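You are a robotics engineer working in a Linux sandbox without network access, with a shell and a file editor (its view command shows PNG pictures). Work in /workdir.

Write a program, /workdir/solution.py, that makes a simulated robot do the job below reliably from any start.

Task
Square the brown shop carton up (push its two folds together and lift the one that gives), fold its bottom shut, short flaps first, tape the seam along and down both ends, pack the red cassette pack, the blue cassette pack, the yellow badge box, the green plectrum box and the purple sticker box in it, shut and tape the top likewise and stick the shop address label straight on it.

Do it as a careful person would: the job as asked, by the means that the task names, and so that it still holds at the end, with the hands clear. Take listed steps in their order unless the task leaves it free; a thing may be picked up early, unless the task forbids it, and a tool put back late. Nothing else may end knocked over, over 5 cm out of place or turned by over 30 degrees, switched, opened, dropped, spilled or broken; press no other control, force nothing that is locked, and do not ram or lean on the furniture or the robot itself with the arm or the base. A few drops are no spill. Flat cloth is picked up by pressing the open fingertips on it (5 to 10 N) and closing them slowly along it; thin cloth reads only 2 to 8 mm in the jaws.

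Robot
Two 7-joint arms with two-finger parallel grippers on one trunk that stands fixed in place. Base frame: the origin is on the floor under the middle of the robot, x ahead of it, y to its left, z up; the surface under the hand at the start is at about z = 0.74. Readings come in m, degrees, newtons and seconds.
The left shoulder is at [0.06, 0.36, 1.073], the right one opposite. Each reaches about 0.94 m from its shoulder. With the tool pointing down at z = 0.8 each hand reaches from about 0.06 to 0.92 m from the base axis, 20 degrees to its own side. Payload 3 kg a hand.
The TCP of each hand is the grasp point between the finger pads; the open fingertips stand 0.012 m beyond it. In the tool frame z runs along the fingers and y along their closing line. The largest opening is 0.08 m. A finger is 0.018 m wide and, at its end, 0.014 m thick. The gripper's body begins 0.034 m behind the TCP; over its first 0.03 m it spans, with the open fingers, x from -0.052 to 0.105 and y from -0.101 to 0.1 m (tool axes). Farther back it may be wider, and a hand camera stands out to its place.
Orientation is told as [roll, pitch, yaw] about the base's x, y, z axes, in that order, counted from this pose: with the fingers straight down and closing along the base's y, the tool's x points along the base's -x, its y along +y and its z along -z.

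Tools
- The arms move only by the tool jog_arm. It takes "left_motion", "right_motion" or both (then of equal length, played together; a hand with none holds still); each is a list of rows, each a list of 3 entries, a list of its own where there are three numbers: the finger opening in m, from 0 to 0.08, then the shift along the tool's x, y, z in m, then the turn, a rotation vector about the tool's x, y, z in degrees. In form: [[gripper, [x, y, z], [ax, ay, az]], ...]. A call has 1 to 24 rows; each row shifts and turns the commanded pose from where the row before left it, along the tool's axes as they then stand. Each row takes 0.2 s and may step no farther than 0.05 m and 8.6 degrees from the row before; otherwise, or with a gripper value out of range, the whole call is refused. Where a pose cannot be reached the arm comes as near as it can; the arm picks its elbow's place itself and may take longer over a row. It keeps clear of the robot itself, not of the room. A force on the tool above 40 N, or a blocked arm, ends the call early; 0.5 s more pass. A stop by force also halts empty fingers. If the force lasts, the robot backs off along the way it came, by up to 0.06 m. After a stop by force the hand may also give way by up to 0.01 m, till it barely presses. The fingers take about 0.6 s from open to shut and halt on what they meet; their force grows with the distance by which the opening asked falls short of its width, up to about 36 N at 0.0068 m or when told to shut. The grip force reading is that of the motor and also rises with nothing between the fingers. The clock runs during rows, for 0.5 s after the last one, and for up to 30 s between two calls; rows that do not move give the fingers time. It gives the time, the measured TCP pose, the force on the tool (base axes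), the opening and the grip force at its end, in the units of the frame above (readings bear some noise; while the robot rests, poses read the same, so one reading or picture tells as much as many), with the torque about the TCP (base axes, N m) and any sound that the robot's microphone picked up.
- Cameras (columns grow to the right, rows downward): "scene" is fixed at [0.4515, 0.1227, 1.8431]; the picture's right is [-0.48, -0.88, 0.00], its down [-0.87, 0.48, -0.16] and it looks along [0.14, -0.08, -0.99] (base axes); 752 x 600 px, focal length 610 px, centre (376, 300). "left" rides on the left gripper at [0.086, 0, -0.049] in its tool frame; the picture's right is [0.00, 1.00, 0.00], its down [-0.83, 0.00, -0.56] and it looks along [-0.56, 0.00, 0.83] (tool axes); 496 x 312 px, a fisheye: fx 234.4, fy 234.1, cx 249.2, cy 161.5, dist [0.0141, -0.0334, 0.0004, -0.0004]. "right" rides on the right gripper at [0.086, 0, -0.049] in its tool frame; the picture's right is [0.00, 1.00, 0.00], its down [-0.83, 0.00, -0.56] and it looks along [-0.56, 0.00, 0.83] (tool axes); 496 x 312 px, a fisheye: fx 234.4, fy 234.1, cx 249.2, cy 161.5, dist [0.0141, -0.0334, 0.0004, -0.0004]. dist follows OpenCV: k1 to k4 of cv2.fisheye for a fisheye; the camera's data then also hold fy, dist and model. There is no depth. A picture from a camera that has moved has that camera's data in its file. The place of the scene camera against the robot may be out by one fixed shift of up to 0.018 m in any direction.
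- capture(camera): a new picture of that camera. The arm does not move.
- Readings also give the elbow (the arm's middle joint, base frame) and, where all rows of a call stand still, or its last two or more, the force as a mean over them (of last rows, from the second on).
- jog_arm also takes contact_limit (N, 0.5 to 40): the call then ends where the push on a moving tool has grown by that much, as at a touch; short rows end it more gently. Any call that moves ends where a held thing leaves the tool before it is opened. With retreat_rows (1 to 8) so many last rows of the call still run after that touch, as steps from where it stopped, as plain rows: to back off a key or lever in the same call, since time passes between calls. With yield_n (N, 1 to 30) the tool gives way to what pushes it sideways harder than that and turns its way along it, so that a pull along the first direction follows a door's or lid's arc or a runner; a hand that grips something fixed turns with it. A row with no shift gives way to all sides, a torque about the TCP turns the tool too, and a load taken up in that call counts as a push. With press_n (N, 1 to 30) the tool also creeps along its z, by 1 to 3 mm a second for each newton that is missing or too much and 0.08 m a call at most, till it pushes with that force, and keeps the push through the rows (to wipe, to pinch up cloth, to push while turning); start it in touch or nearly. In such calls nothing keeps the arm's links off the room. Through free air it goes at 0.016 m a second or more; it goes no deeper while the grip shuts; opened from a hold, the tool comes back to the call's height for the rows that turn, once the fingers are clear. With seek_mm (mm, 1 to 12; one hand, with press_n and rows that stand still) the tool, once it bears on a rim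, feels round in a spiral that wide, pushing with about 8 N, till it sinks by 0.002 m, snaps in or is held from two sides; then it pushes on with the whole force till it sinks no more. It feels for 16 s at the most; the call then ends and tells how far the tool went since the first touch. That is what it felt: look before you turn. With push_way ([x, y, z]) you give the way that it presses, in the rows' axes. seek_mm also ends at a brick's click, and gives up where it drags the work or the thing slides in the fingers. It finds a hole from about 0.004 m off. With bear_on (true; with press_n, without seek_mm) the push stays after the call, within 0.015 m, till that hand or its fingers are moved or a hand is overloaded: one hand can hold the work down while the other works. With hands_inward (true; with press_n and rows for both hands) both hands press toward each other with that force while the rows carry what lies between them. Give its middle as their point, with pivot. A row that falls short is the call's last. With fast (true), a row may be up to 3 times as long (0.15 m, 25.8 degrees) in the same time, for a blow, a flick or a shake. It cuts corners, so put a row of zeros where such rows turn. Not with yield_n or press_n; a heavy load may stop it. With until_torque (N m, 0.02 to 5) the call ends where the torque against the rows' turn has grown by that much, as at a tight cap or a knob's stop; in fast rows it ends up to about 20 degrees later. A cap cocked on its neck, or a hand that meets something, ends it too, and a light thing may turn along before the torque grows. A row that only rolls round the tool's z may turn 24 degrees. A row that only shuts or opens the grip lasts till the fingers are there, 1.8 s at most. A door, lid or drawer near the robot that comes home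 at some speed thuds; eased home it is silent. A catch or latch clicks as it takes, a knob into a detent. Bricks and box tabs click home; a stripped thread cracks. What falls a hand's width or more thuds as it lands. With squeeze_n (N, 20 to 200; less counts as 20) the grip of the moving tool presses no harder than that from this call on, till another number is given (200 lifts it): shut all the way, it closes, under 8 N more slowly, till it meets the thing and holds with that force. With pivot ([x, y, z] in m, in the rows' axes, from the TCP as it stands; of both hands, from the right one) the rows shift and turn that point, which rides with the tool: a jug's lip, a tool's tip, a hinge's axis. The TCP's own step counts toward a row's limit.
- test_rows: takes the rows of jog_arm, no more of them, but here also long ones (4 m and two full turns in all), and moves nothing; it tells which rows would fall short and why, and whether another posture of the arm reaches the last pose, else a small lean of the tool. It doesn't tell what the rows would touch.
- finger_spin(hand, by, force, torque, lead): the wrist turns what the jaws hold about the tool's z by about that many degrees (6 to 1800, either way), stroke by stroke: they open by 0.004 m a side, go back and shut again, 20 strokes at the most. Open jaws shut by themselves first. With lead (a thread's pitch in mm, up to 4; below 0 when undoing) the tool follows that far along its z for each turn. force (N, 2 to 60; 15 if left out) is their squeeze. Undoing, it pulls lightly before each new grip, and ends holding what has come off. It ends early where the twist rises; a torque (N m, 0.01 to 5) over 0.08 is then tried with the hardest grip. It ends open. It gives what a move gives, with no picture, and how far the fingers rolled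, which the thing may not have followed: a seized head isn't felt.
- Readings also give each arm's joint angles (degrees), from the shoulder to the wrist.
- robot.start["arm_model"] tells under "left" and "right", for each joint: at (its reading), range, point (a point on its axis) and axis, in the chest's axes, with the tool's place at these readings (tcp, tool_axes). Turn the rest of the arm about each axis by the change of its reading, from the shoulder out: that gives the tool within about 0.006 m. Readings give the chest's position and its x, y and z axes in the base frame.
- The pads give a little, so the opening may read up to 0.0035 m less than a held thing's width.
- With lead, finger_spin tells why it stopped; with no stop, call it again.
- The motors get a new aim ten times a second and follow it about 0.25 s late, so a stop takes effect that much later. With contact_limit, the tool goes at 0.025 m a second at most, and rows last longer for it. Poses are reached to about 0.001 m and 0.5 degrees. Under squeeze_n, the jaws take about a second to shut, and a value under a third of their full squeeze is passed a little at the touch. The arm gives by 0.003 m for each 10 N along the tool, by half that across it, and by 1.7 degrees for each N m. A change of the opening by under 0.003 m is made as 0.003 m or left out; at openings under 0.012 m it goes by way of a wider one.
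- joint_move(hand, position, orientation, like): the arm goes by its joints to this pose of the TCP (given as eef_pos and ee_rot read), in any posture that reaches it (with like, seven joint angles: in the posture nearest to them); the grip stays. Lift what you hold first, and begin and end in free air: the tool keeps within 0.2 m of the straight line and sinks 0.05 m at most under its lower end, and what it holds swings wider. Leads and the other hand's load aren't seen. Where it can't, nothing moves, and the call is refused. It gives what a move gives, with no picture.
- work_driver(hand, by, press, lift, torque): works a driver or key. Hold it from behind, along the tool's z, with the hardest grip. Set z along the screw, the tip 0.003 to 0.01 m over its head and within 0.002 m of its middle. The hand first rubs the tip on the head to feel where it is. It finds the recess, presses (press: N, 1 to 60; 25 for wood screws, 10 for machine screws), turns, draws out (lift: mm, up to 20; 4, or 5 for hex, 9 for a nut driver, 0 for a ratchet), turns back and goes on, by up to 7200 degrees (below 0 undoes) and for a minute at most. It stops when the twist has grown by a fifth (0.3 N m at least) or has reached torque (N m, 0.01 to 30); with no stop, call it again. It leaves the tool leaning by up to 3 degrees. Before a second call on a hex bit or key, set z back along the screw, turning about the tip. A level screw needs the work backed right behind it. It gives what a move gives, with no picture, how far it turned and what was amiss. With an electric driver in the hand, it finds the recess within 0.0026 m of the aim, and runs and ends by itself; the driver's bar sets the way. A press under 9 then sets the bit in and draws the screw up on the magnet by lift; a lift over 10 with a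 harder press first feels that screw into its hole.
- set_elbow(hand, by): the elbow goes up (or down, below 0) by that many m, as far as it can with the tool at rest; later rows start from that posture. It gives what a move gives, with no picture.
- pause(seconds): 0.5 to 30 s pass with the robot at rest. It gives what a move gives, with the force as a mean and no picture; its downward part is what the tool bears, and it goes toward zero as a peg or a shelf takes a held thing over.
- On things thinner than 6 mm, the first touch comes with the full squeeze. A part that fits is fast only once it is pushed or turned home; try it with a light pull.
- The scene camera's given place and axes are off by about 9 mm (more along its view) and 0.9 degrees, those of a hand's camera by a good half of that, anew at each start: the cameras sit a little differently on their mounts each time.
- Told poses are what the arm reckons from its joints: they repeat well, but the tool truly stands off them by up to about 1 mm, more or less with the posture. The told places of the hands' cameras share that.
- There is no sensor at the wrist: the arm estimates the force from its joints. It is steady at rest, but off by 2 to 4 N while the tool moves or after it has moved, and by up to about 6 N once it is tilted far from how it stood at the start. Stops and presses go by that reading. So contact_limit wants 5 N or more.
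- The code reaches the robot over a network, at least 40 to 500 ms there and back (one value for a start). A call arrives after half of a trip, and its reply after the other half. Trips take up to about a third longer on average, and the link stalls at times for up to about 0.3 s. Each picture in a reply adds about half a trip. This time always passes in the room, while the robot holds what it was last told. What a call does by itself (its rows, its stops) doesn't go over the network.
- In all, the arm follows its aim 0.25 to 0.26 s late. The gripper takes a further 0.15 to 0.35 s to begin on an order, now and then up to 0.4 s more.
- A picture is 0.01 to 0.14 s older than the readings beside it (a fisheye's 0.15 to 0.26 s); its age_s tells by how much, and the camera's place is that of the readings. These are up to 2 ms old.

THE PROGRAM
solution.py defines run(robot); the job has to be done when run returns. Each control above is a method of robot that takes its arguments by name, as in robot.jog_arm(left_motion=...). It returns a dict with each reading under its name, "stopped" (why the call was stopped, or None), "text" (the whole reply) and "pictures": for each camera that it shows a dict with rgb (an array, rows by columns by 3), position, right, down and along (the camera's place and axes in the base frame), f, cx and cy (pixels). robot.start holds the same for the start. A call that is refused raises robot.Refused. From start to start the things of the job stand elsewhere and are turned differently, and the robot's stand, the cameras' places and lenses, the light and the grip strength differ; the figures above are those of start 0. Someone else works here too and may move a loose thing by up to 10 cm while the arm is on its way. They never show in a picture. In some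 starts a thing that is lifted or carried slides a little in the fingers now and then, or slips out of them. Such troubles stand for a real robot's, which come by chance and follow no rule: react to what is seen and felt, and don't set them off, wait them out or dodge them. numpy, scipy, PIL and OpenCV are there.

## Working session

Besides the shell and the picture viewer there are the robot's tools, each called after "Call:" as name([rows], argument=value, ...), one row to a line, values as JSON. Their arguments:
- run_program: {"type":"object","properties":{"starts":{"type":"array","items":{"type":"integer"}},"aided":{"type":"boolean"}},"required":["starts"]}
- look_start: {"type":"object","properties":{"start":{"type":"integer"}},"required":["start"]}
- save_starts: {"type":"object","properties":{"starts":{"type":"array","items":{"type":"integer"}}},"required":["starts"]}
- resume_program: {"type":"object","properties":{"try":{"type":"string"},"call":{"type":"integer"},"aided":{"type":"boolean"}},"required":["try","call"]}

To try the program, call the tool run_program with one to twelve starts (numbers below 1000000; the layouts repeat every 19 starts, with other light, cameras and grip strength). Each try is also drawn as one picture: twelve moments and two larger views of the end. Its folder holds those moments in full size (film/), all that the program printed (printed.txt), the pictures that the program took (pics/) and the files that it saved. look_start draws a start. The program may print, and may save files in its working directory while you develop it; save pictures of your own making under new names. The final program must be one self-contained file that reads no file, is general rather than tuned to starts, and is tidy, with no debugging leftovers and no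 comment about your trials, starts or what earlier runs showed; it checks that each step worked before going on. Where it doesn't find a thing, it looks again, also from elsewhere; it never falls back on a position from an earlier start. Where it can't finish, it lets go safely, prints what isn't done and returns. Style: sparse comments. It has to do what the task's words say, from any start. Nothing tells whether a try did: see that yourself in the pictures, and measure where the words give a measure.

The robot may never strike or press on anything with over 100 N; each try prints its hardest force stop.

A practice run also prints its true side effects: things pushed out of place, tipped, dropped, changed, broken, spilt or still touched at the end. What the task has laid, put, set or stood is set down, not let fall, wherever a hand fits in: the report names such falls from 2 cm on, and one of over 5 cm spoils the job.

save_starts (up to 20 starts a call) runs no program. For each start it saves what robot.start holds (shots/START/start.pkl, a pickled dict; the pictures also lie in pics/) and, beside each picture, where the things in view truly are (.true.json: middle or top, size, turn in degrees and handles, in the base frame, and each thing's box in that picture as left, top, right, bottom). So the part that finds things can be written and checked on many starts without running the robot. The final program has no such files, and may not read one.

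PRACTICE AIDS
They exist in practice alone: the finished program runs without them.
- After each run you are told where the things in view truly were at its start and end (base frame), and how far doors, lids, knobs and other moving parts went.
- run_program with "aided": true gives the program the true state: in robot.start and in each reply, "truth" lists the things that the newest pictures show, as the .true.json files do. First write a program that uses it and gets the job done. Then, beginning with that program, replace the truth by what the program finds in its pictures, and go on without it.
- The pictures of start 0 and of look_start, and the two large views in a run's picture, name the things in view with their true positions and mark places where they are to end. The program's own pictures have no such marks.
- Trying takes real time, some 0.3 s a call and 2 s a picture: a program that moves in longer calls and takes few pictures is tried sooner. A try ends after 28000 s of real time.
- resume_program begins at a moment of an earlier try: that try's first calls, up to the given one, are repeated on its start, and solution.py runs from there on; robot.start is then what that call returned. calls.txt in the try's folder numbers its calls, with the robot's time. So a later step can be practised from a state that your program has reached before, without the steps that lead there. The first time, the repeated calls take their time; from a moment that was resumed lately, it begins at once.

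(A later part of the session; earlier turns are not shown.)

```bash
cd /workdir; cat src/j_tape.py
```

```text
from i_flaps import *
# ---------------------------------------------------------------- taping

# The hand leans toward the handle's end, so that its camera backs the handle.
GUN_HOLD = DOWN @ turn(Y, -18)
HANDLE_WIDTH = 0.022
# After the cut: the roller's place along and above the carton's middle, and the gun's lean.
GUN_AWAY = ((-0.16, 0.01, 50), (-0.16, 0.12, 45), (0.14, 0.13, 12))


def handle_pose(gun, up=0.0):
    axes = turn(Z, gun.pose[2])
    return gun.foot + axes @ GUN_GRIP + up * Z, axes @ GUN_HOLD


def tape_contrast(view, point, across):
    """How much more orange the carton is at a point than to both sides of it."""
    def orange(offsets):
        pixels = view.project(point + np.outer(offsets, across)[None])
        red, green = (view.sample(cv2.blur(view.rgb[..., i], (3, 3)), pixels).mean() for i in (0, 1))
        return 1 - green / (red + 1e-6)

    return orange((-0.012, 0, 0.012)) - orange((-0.05, -0.04, 0.04, 0.05))


class Taper(Packer):
    """Runs the tape gun over the seam while the left hand holds the carton."""

    def __init__(self, robot):
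        super().__init__(robot)
        self.gun_grasp = self.gun_home = self.gun_rest = None

    def check_gun(self):
        if abs(self.rig.width("right") - HANDLE_WIDTH) > 0.005:
            raise Setback("the tape gun is not in the fingers")

    def take_gun(self, lift=0.155):
        rig = self.rig
        for _ in range(5):
            gun = self.gun
            above = handle_pose(gun, 0.17)[0] - 0.03 * heading(gun.pose[2]), turn(Z, gun.pose[2]) @ DOWN, 0.08
            self.travel("right", above, "down", then=[handle_pose(gun)])
            rig.pause(0.5)
            seen = self.find_gun([self.view("right")])
            self.gun = seen or self.search(self.find_gun, HANDS[::-1])
            self.gun.pose[2] = gun.pose[2] + wrap(self.gun.pose[2] - gun.pose[2])
            if seen and norm((seen.pose - gun.pose) / (0.015, 0.015, 10)) < 1:
                break
        else:
            raise Setback("the tape gun is not where it was seen")
        rig.move("right", (*handle_pose(self.gun, 0.05), 0.045), step=0.02, dwell=2)
        if rig.move("right", handle_pose(self.gun), step=0.01, contact_limit=12):
            raise Setback("the fingers met something above the tape gun's handle")
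        rig.move("right", (*handle_pose(self.gun), 0.0), dwell=9, squeeze_n=FULL_GRIP)
        self.gun_grasp = -GUN_HOLD.T @ GUN_GRIP, GUN_HOLD.T
        self.take("right", "gun", placed(GUN_BODY, *self.gun_grasp))
        self.check_gun()
        self.gun_home, self.gun_rest = self.gun_home or self.gun, self.gun_rest or self.gun
        rig.shift("right", 0.015 * Z, step=0.005, dwell=2)
        self.check_gun()
        rig.move("right", handle_pose(self.gun, lift), step=0.02)
        self.check_gun()

    def return_gun(self):
        self.travel("right", handle_pose(self.gun_rest, 0.155), "down", then=[handle_pose(self.gun_rest)])
        self.lay_gun()

    def move_gun_aside(self):
        """Sets the gun down farther to the right for the time being, if it lies where the hands will work."""
        def body(by):
            return replace(self.gun, shape=GUN_BODY).boxes(self.gun.pose - (0, by, 0))

        if gap(body(0), self.keep_free) < 0.01:
            others = self.obstacles("gun")[2:]
            by = max(np.arange(0.04, 0.25, 0.02), key=lambda by: min(gap(body(by), self.keep_free), gap(body(by), others), 0.04))
            self.take_gun(0.02)
            self.gun_rest = replace(self.gun, pose=self.gun.pose - (0, by, 0))
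            self.rig.move("right", handle_pose(self.gun_rest, 0.02), step=0.015)
            self.lay_gun()

    def lay_gun(self):
        rig, self.gun = self.rig, self.gun_rest
        self.check_gun()
        rig.move("right", handle_pose(self.gun, min(0.04, rig.told["right"][0][2] - handle_pose(self.gun)[0][2])), step=0.014)
        rig.move("right", handle_pose(self.gun, -0.003), step=0.005, contact_limit=10)
        rig.fingers("right", 0.045)
        self.gun_grasp = None
        self.leave("right")
        rig.shift("right", 0.15 * Z, step=0.015)

    def put_gun_away(self):
        """After a setback: returns the gun, or looks for it if it has left the fingers."""
        try:
            self.check_gun()
        except Setback:
            self.gun_grasp = None
            self.leave("right")
            self.rig.fingers("right", 0.06)
            self.gun = self.search(self.find_gun, HANDS[::-1])
            return
        self.home("left")
        self.return_gun()

    def pinch_seam(self):
        """The left hand draws both long flaps together at the left end and bears down on them."""
        rig, carton = self.rig, self.carton
        start = min(*carton.flaps[2:], 60)

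        def at(angle):
            return seam_pose(carton, angle, -0.075, 0.62, radius=np.interp(angle, [36, 50], [0.074, 0.066]))

        beside = hand_shape(*roller_pose(carton, self.gun_grasp, 1.3, 8))
        self.travel("left", (*lifted(at(start), 0.08)[:2], 0.08), "down", then=[at(92)], beside=beside)
        rig.move("left", at(start), step=0.012)
        rig.move("left", [*map(at, np.linspace(start + 5, 92, 9)), lifted(at(92), -0.004)], step=0.006, dwell=2)
        carton.flaps[:] = 90

    def bear_on(self, pose, way, rest, least, most):
        """Shifts the gun until it pushes against `way` with a force in that range; gives the shift."""
        shift = 0.0
        for _ in range(9):
            force = (self.rig.force("right") - rest) @ way
            if least <= force <= most:
                return shift
            shift += np.clip((force - (least + most) / 2) / 2500, -0.002, 0.003)
            self.rig.move("right", (pose[0] + shift * way, *pose[1:]), step=0.003, dwell=1)
        raise Setback("the roller does not find the carton")

    def run_tape(self):
        """Lays one strip up the right wall, along the seam and down the left wall, and cuts it."""
        rig, carton = self.rig, self.carton
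        u, v = carton.u, carton.v

        def roller(mark, lean, **options):
            return roller_pose(carton, self.gun_grasp, mark, lean, **options)

        def free(along, height, lean):
            return gun_pose(carton, self.gun_grasp, along, height, lean)

        rig.move("right", [free(0.16, 0.08, 8), free(0.14, 0.005, 8)], step=0.014, dwell=2)
        self.check_gun()
        rest = rig.force("right")
        rig.sounds.clear()
        rig.move("right", roller(-0.044, 8), step=0.006, dwell=2)
        rig.move("right", [roller(k, 8, least=0) for k in np.linspace(0, 1, 9)] + [roller(1.04, 8)], step=0.004, dwell=1)
        longer = self.bear_on(roller(1.04, 8), Z, rest, 5, 10)
        self.gun_grasp = self.gun_grasp[0] + longer * self.gun_grasp[1][:, 0], self.gun_grasp[1]
        rig.move("right", roller(1.3, 8), step=0.006, dwell=2)
        if not rig.heard("rip"):
            raise Setback("no tape comes off the roll")

        p, R = rig.told["left"]
        upright = aim(-Z, -u)
        aside = carton.centre - 0.36 * u + 0.36 * Z + 0.1 * v, upright, 0.07
        hold = carton.centre + 0.06 * u + 0.055 * Z, upright
        above = hold[0] + 0.29 * Z + 0.07 * v, aim(0.2 * u - Z, -u)
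        rig.move("left", [(p + 0.03 * Z, R), (p + 0.08 * Z - 0.08 * u, R)], step=0.02)
        beside = rig.sweep("right", [roller(2, 57), roller(3, 70), roller(3.05, 70), roller(3.05, 28)])
        self.travel("left", aside, "down", then=[above, hold], beside=beside)
        rig.move("right", [roller(k, np.interp(k, [1.3, 1.95], [8, 55])) for k in np.linspace(1.3, 1.95, 22)], step=0.01, dwell=2)
        rig.move("left", [above, lifted(hold, 0.016)])
        rig.move("left", hold, step=0.004, dwell=2)

        around = [roller(k, np.interp(k, [2, 3], [57, 70]), force=0, least=-1, off=0.002) for k in (2.3, 2.5, 2.75, 3, 3.008)]
        rig.move("right", [roller(2, 57), roller(2.1, 58, force=2, least=0), *around], step=0.004, dwell=1)
        rig.move("right", roller(3.008, 70, force=6.5), step=0.003, dwell=1)
        further = self.bear_on(roller(3.008, 70, force=6.5), -u, rest, 4.5, 8.5)
        carton = carton.moved(*(carton.centre - further * u)[:2], carton.pose[2])
        for mark in (3.02, 3.033, 3.047):
            rig.move("right", roller(mark, 70, force=6.5), step=0.004, dwell=1)
        rig.sounds.clear()
        for lean in (55, 48, 42, 38, 34, 31, 28):
            rig.move("right", free(-0.121, 0.0, lean), step=0.005, deg=3, dwell=2)
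            if rig.heard("snap"):
                break
        rig.move("right", free(*GUN_AWAY[0]), step=0.01)
        rig.move("left", [lifted(hold, 0.03), above, aside])
        rig.move("right", [free(*at) for at in GUN_AWAY[1:]])

    def tape(self):
        self.take_gun()
        ready = gun_pose(self.carton, self.gun_grasp, 0.2, 0.12, 8)
        then = [roller_pose(self.carton, self.gun_grasp, *at) for at in ((-0.044, 8), (1, 8), (1.3, 8), (2, 57), (3, 70), (3.05, 70))]
        then += [gun_pose(self.carton, self.gun_grasp, *at) for at in ((-0.121, 0.0, 38), *GUN_AWAY)]
        self.travel("right", ready[:2], "gun", then=then)
        self.check_gun()
        self.see_carton(["left"])
        self.pinch_seam()
        self.run_tape()
        self.home("left")
        self.return_gun()

    def taped(self, views):
        """Whether the views from both ends show tape along the seam and down the end walls."""
        carton = self.carton
        spots = [(WALL, LID - 0.01), (WALL, LID - 0.03), *((along, LID) for along in np.arange(0, 0.11, 0.02))]
        return all(tape_contrast(view, carton.centre + SIDE[hand] * along * carton.u + height * Z, carton.v) > 0.07
                   for hand, view in zip(HANDS, views) for along, height in spots)

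    def seal(self):
        if min(self.carton.flaps[2:]) < 75 or not self.taped(self.see_flaps(90)):
            self.shut()
            if self.carton.roll == UPRIGHT:
                self.gun_rest = self.gun_home
            self.tape()
            if not self.taped(self.see_flaps(90)):
                raise Setback("the strip of tape is not whole")
        self.carton.flaps[:] = 90
        self.carton.sealed = True
```

```bash
cd /workdir; cat src/k_label.py src/l_job.py src/e_world.py
```

```text
from j_tape import *
# ---------------------------------------------------------------- labelling

# The TCP's way back from and above the place of the label's free end, as the hanging label is laid down.
LAYING = ((0.061, 0.095), (0.061, 0.086), (0.07, 0.072), (0.082, 0.055), (0.092, 0.04), (0.098, 0.027))


@dataclass
class LabelGrasp:
    """Which hand takes the label, on which side its camera is, and the arm's posture."""
    hand: str
    side: int
    joints: np.ndarray = None

    def axes(self, ahead, dip):
        return aim(cos(dip) * ahead - sin(dip) * Z, self.side * cross(Z, ahead))

    def taking(self, label):
        """Poses before the label, around its edge, and with it lifted off the feeder."""
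        ahead = heading(label.pose[2])
        R = self.axes(ahead, 38)
        at = backed((label.foot + 0.075 * Z - 0.041 * ahead, R), 0.012)
        return [backed(at, 0.09), at, (at[0] + 0.18 * Z - 0.05 * ahead, R)]

    def laying(self, carton, back, up):
        ahead = -SIDE[self.hand] * carton.u
        return label_place(carton) + (0.057 - back) * ahead + up * Z, self.axes(ahead, 45)

    def pressing(self, carton, along, up):
        """The other hand's shut fingers over the label."""
        ahead = -SIDE[self.hand] * carton.u
        return tip_at(label_place(carton) + along * ahead + up * Z, aim(-Z - 0.7 * ahead, ahead), -Z)


def label_place(carton):
    return carton.centre + LID * Z + 0.038 * carton.v


def push_pose(carton, off, up=0.0):
    """The left hand's open fingers against the left wall of the shut carton."""
    return carton.centre - (WALL + 0.009 + off) * carton.u + (0.03 + up) * Z, aim(-Z, -carton.u), 0.07


def pushed(carton, by):
    return carton.moved(*(carton.centre + by * carton.u)[:2], carton.pose[2])


class Labeller(Taper):
    """Takes the label from its feeder and sticks it on the far top flap."""

    def __init__(self, robot):
        super().__init__(robot)
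        self.label_grasp = None
        self.label_laid = False

    def label_grasps(self, carton):
        """Grasps with which one arm gets from the feeder to the carton in a straight move, and their ease."""
        obstacles = np.concatenate([self.obstacles("carton"), carton.boxes()])
        for hand, side in itertools.product(HANDS, (-1, 1)):
            arm, grasp = self.rig.arms[hand], LabelGrasp(hand, side)
            taking = grasp.taking(self.label)
            if min(gap(hand_shape(*pose, 0.03)[:4], obstacles[2:]) for pose in taking) < 0.008:
                continue
            way = taking + [grasp.laying(carton, *at) for at in ((0.061, 0.19), LAYING[0], LAYING[-1], (0.2, 0.15))]
            for like in np.random.default_rng(0).uniform(0.6 * arm.low, 0.6 * arm.high, (30, 7)) * (0.7, 1, 0.7, 1.3, 1.2, 1, 1.5):
                q = arm.solve(*way[0], like)
                path = arm.follow(way[1:], q, 13) if q is not None else []
                if len(path) == len(way):
                    ease = min(min(1, arm.slack(q) / 12, gap(arm.links(q), obstacles) / 0.05) for q in path)
                    yield ease, replace(grasp, joints=path[0])

    def plan_label(self):
        """How far the carton has to be pushed out of the hand's way, and the grasp."""
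        options = []
        for by in (0.0, 0.04, 0.08, 0.12, 0.16, 0.2):
            carton = pushed(self.carton, by)
            if by and gap(carton.boxes(), self.obstacles("carton")[2:]) < 0.015:
                break
            options += [(ease - by, by, grasp) for ease, grasp in self.label_grasps(carton) if ease > 0.2]
            if any(worth > 0.9 - by for worth, _, _ in options):
                break
        if not options:
            raise Setback("no hand gets at the label")
        return max(options, key=lambda option: option[0])[1:]

    def push_carton(self, by):
        rig, carton = self.rig, self.carton
        after = pushed(carton, by)
        self.home("right")
        self.travel("left", push_pose(carton, 0.015, 0.12), "down", then=[push_pose(carton, 0.015), push_pose(after, 0)])
        rig.move("left", push_pose(carton, 0.015), step=0.015)
        rig.move("left", push_pose(after, 0), step=0.006, dwell=1)
        self.carton = after
        rig.move("left", [push_pose(after, 0.015), push_pose(after, 0.03, 0.12)], step=0.015)
        self.see_carton()

    def face_label(self):
        """Brings a hand before the label and makes sure of where that is."""
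        for sure in (False, True, True, True, True):
            by, grasp = self.plan_label()
            if by:
                self.push_carton(by + 0.005)
                continue
            way, label = grasp.taking(self.label), self.label
            self.home(OTHER[grasp.hand])
            self.travel(grasp.hand, (*way[0], 0.04), grasp.joints, then=way[1:])
            self.rig.pause(0.5)
            seen = self.find_label([self.view(grasp.hand)])
            self.label = seen or (label if sure else self.search(self.find_label))
            if (seen or sure) and norm(wrap(self.label.pose - label.pose) / (0.01, 0.01, 8)) < 1:
                return grasp
        raise Setback("the label is not where it was seen")

    def take_label(self):
        rig, grasp = self.rig, self.face_label()
        hand, (_, at, lift) = grasp.hand, grasp.taking(self.label)
        rig.move(hand, (*backed(at, 0.04), 0.03), step=0.015, dwell=2)
        rig.move(hand, at, step=0.008, dwell=2)
        self.label_grasp = grasp
        rig.move(hand, (*lifted(at, 0.011), 0.0), step=0.002, dwell=4, squeeze_n=SOFT_GRIP)
        rig.move(hand, lifted(at, 0.06), step=0.004)
        rig.move(hand, [lifted(at, 0.1), lift], step=0.008, dwell=3)
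        view, shape = self.view(hand), self.label.boxes()
        good, _, seen = Cover([view], shape, "white", 0.02).counts(shape)
        if good > 0.5 * seen:
            self.label_grasp = None
            raise Setback("the label has stayed on its feeder")

    def lay_label(self):
        """Lets the free end touch down, lays the label back from it and presses it on with the other hand."""
        rig, grasp = self.rig, self.label_grasp
        hand, helper = grasp.hand, OTHER[grasp.hand]
        over = grasp.laying(self.carton, 0.061, 0.19)
        rig.move(hand, over, step=0.015, deg=4)
        self.travel(helper, grasp.pressing(self.carton, 0.14, 0.12), "down",
                    then=[grasp.pressing(self.carton, along, 0) for along in (0.035, -0.045)],
                    beside=rig.sweep(hand, [grasp.laying(self.carton, *LAYING[-1])]))
        rig.pause(0.5)
        self.fit_carton([self.view(helper)], [self.carton], np.zeros(9))
        carton = self.carton
        ahead = -SIDE[hand] * carton.u
        way = [grasp.laying(carton, *at) for at in LAYING]
        rig.move(hand, way[0], step=0.012, dwell=3)
        rig.move(hand, way[1], step=0.004, dwell=2)
        rig.move(hand, way[2:], step=0.004, dwell=1)
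        rig.move(helper, [grasp.pressing(carton, 0.06, 0.05), grasp.pressing(carton, 0.035, 0.008)], step=0.015)
        rig.move(helper, grasp.pressing(carton, 0.035, -0.002), step=0.003, dwell=2)
        p, R = way[-1]
        rig.fingers(hand, 0.008)
        self.label_grasp, self.label_laid = None, True
        rig.move(hand, [(p - 0.015 * ahead + 0.006 * Z, R), (p - 0.05 * ahead + 0.03 * Z, R)], step=0.004)
        rig.move(hand, (p - 0.12 * ahead + 0.13 * Z, R), step=0.02)
        for along in (0.01, -0.02, -0.045):
            rig.move(helper, [grasp.pressing(carton, at, 0.012) for at in (along + 0.025, along)], step=0.006)
            rig.move(helper, grasp.pressing(carton, along, -0.002), step=0.003, dwell=2)
        rig.move(helper, [grasp.pressing(carton, -0.045, 0.02), grasp.pressing(carton, 0.1, 0.12)], step=0.015)
        self.home(hand)

    def check_label(self):
        views, carton = self.see_carton(), self.carton
        shape = placed(LABEL, (LID + 0.05 - 0.075) * Z, np.eye(3))
        label, match = find([shape], "white", views, [carton.pose[2] + turned for turned in (0, 30, 60, 90, 120, 150)],
                            lambda thing: norm((thing.foot - carton.centre)[:2]) < 0.1)
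        if match < 0.4:
            raise Setback("the label is not seen on the carton")
        if abs(wrap(label.pose[2] - carton.pose[2], 180)) > 8:
            raise Setback("the label is askew")

    def stick_label(self):
        if not self.label_laid:
            if not self.label_grasp:
                self.take_label()
            self.lay_label()
        self.check_label()
from k_label import *
# ---------------------------------------------------------------- the job


class Job(Labeller):
    def steps(self):
        return [
            ("find the things", self.survey),
            ("make room for the carton", lambda: (self.plan(), self.move_gun_aside(), self.drag())),
            ("square the carton up", self.square),
            ("turn it bottom up", lambda: self.turn_to(UPTURNED)),
            ("fold its bottom shut", self.fold_end),
            ("tape its bottom", self.seal),
            ("turn it upright", lambda: self.turn_to(UPRIGHT)),
            ("spread its top flaps", self.spread_flaps),
            *((f"pack the {name}", lambda colour=colour: self.pack(colour)) for colour, (name, _) in ITEMS.items()),
            ("fold its top shut", self.fold_end),
            ("tape its top", self.seal),
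            ("stick the label on", self.stick_label),
            ("clear the hands", lambda: self.home(*HANDS)),
        ]

    def recover(self):
        """Puts down what the hands hold, takes them into free air and looks at the carton anew."""
        if self.label_grasp:
            return self.withdraw(OTHER[self.label_grasp.hand])
        self.drop_task()
        for hand in HANDS:
            self.withdraw(hand)
        if self.gun_grasp:
            self.put_gun_away()
        if self.carton and self.carton.roll % 2 == 0:
            self.see_flaps(self.carton.flaps)

    def attempt(self, name, step):
        for _ in range(5):
            try:
                step()
                return True
            except Setback as setback:
                print(f"{name}: {setback}")
            try:
                self.recover()
            except Setback as setback:
                print(f"{name}, while recovering: {setback}")
        return False


def run(robot):
    job = Job(robot)
    steps = job.steps()
    while steps and job.attempt(*steps[0]):
        steps.pop(0)
    if steps:
        print("Not done: " + "; ".join(name for name, _ in steps) + ".")
    else:
        print("The carton is packed, taped and labelled.")
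from d_arm import *
# ---------------------------------------------------------------- finding the things

# Where the hands look over the table from: x, y, pitch.
LOOKOUTS = {
    "left": [(0.47, 0.2, 20), (0.6, 0.24, 5), (0.58, 0.36, 20), (0.62, 0.04, 15), (0.4, 0.3, 25)],
    "right": [(0.47, -0.28, 20), (0.6, -0.24, 5), (0.58, -0.5, 20), (0.62, -0.12, 15), (0.4, -0.45, 25)],
}
GRID = np.dstack([*np.meshgrid(np.arange(0.15, 1.0, 0.01), np.arange(-0.75, 0.65, 0.01)), np.full((140, 85), TABLE)])


class World:
    """What the robot knows of the table, and the looks that keep it up to date."""

    def __init__(self, robot):
        self.rig = Rig(robot)
        self.edge = 0.2
        self.carton = self.gun = self.label = self.carried = None
        self.items = {}
        self.bare = np.zeros(GRID.shape[:2], bool)

    def view(self, hand):
        return View(*self.rig.picture(hand), self.edge)

    def take(self, hand, name, load):
        self.carried, self.rig.load[hand] = name, load

    def leave(self, hand):
        self.take(hand, None, NOTHING)

    def fixtures(self):
        shapes = [block((self.edge, 1.2), (-1, 1), (0, TABLE)), block((-1, 1.5), (self.rig.wall, 1), (0, 2))]
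        if self.label:
            shapes.append(replace(self.label, shape=np.concatenate([FEEDER, LABEL])).boxes())
        return np.concatenate(shapes)

    def obstacles(self, *without):
        things = {"carton": self.carton, "gun": self.gun and replace(self.gun, shape=GUN_BODY), **self.items}
        standing = [t.boxes() for name, t in things.items() if t and name not in (*without, self.carried)]
        return np.concatenate([self.fixtures(), *standing])

    def travel(self, hand, pose, like, **options):
        self.rig.travel(hand, pose, like, self.obstacles(), **options)

    def bring_both(self, poses, like):
        """Takes the hands to the first of some pairs of poses, in postures that suit the rest."""
        rig, ways = self.rig, {h: [pose[h] for pose in poses] for h in HANDS}
        room = {h: gap(hand_shape(*ways[h][0]), rig.shape(OTHER[h])) for h in HANDS}
        first = max(HANDS, key=room.get)
        second = OTHER[first]
        if room[first] < 0.02:
            self.home(second)
        beside = np.concatenate([hand_shape(*pose[:2], 0) for pose in ways[second]])
        self.travel(first, ways[first][0], like, then=ways[first][1:], beside=beside)
        self.travel(second, ways[second][0], like, then=ways[second][1:], beside=rig.sweep(first, ways[first][1:]))

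    def home(self, *hands):
        for hand in hands:
            if norm(self.rig.told[hand][0] - HOME[hand][0]) > 0.01:
                self.travel(hand, HOME[hand], "down")

    def find_flat_carton(self, views):
        sheet, match = find([block((-0.19, 0.19), (-0.129, 0.129), (0, 0.009))], "card", views, range(-170, 0, 20))
        if match > 0.7:
            return flat_carton(*sheet.pose[:2], wrap(sheet.pose[2] + 90, 180) - 90)

    def find_gun(self, views):
        def has_roll(gun):
            ring = gun.foot + np.array([0.047 * heading(a) for a in range(0, 360, 10)])[None] + 0.053 * Z
            return max(v.sample(v.mask("card"), v.project(ring)).mean() for v in views) > 0.5

        gun, match = find([GUN_RED], "gun", views, range(-180, 180, 5), has_roll)
        return gun if match > 0.5 else None

    def find_item(self, colour, views):
        a, b, c = ITEMS[colour][1]
        gun = self.gun.boxes() if self.gun and colour == "red" else []
        shapes = [brick(size) for size in ((a, b, c), (a, c, b), (max(b, c), min(b, c), a))]
        item, match = find(shapes, colour, views, range(0, 180, 22), lambda t: gap(t.boxes(), gun) > 0)
        return item if match > 0.5 else None

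    def find_label(self, views):
        def dark_share(label):
            rim = [(x, y, 0.075) for x in np.linspace(-0.02, 0.075, 8) for y in (-0.05, 0.05)]
            rim += [(0.072, y, 0.075) for y in np.linspace(-0.05, 0.05, 16)]
            points = (label.foot + np.array(rim) @ turn(Z, label.pose[2]).T)[None]
            dark, seen = np.sum([[v.sample(m, v.project(points)).sum() for m in (v.mask("black"), v.clear)] for v in views], 0)
            return dark / max(seen, 16)

        def fed(label):
            return max(label, replace(label, pose=label.pose + (0, 0, 180)), key=dark_share)

        label, match = find([LABEL], "white", views, range(-90, 90, 22), lambda t: dark_share(fed(t)) > 0.35)
        return fed(label) if match > 0.4 else None

    def fit_carton(self, views, guesses, slack):
        """The best of some guesses at the carton, fitted to the views; `slack` is for corners and flaps."""
        def fit(guess, reach):
            cover = Cover(views, guess.boxes(), "card", reach)
            pose, _ = cover.climb(guess.boxes, guess.pose, np.r_[reach, reach, 300 * reach, slack[0], np.zeros(8)])
            sigma = np.r_[0.01, 0.01, 4, slack]
            pose = cover.scan(guess.boxes, pose, 4 + np.flatnonzero(slack[1:] > 20), range(-90, 91, 15))
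            pose, _ = cover.climb(guess.boxes, pose, np.where(np.arange(12) < 3, sigma, sigma * (sigma > 4)), rounds=3)
            pose, _ = snap(guess.boxes, pose, np.where(sigma > 20, pose, np.r_[pose[:3], guess.pose[3:]]), sigma, views, "card")
            return cover.match(guess.boxes(pose)), replace(guess, pose=pose)

        for reach in (0.03, 0.12):
            match, carton = max((fit(guess, reach) for guess in guesses), key=lambda result: result[0])
            if match > 0.85:
                break
        if match < 0.7:
            raise Setback("the carton does not look as it should")
        self.carton = carton
        return match

    def lookout(self, hand, index):
        x, y, pitch = LOOKOUTS[hand][index]
        return vec(x, y, 1.1), tool(0, pitch, 0), 0.08

    def search(self, finder, hands=HANDS):
        """Looks from one lookout after another until the finder finds its thing."""
        for index, hand in itertools.product(range(len(LOOKOUTS["left"])), hands):
            self.home(OTHER[hand])
            self.travel(hand, self.lookout(hand, index), "down")
            thing = finder([self.view(hand)])
            if thing:
                return thing
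        raise Setback("a thing is nowhere in view")

    def over_flat_carton(self):
        """Pictures from above both folds, with the hands turned camera outward."""
        middle = at_height(self.carton.centre, 1.05)
        middle[1] = np.clip(middle[1], -0.3, 0.1)
        self.rig.go(dwell=1, **{h: (middle - 0.15 * SIDE[h] * Y, tool(0, 0, 90 * SIDE[h]), 0.06) for h in HANDS})
        return [self.rig.picture(h) for h in HANDS]

    def survey(self):
        """Finds everything, and how the hand cameras really sit on their mounts."""
        rig, pictures = self.rig, []
        for index in (0, 1):
            rig.go(dwell=1, **{h: self.lookout(h, index) for h in HANDS})
            pictures += [rig.picture(h) for h in HANDS]
        self.edge = table_edge([View(*p, 0.4) for p in pictures[:2]])
        views = [View(*p, self.edge) for p in pictures]
        rig.wall = wall_line(views[0])
        self.carton = self.find_flat_carton(views) or self.search(self.find_flat_carton)
        pictures += self.over_flat_carton()
        self.calibrate(pictures)
        views = [View(*p, self.edge) for p in pictures]
        self.gun = self.find_gun(views) or self.search(self.find_gun, HANDS[::-1])
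        self.label = self.find_label(views) or self.search(self.find_label)
        for colour in ITEMS:
            self.items[colour] = self.find_item(colour, views) or self.search(lambda v: self.find_item(colour, v))
        self.note_bare(views)

    def calibrate(self, pictures):
        """Fits the mounts to the flat carton, which may have been moved since the earlier pictures."""
        views = [View(*p, self.edge) for p in pictures]
        self.carton = self.find_flat_carton(views[-2:]) or self.carton
        shape = self.carton.boxes()
        agreeing = [v for v in views if Cover([v], shape, "card", 0.03).match(shape) > 0.8]
        if len(agreeing) < 4:
            raise Setback("the views of the carton do not agree")
        calibrate([(self.carton, "card", agreeing)], list(self.rig.lenses.values()))

    def note_bare(self, views):
        for view in views:
            plain = view.mask("table") & ~view.mask("white") & ~view.mask("black")
            plain = cv2.erode(plain.astype(np.uint8), np.ones((3, 3)))
            self.bare |= view.sample(plain, view.project(GRID)) > 0.9
        self.bare &= (GRID[..., 0] > self.edge) & (GRID[..., 1] < self.rig.wall - 0.12)
```

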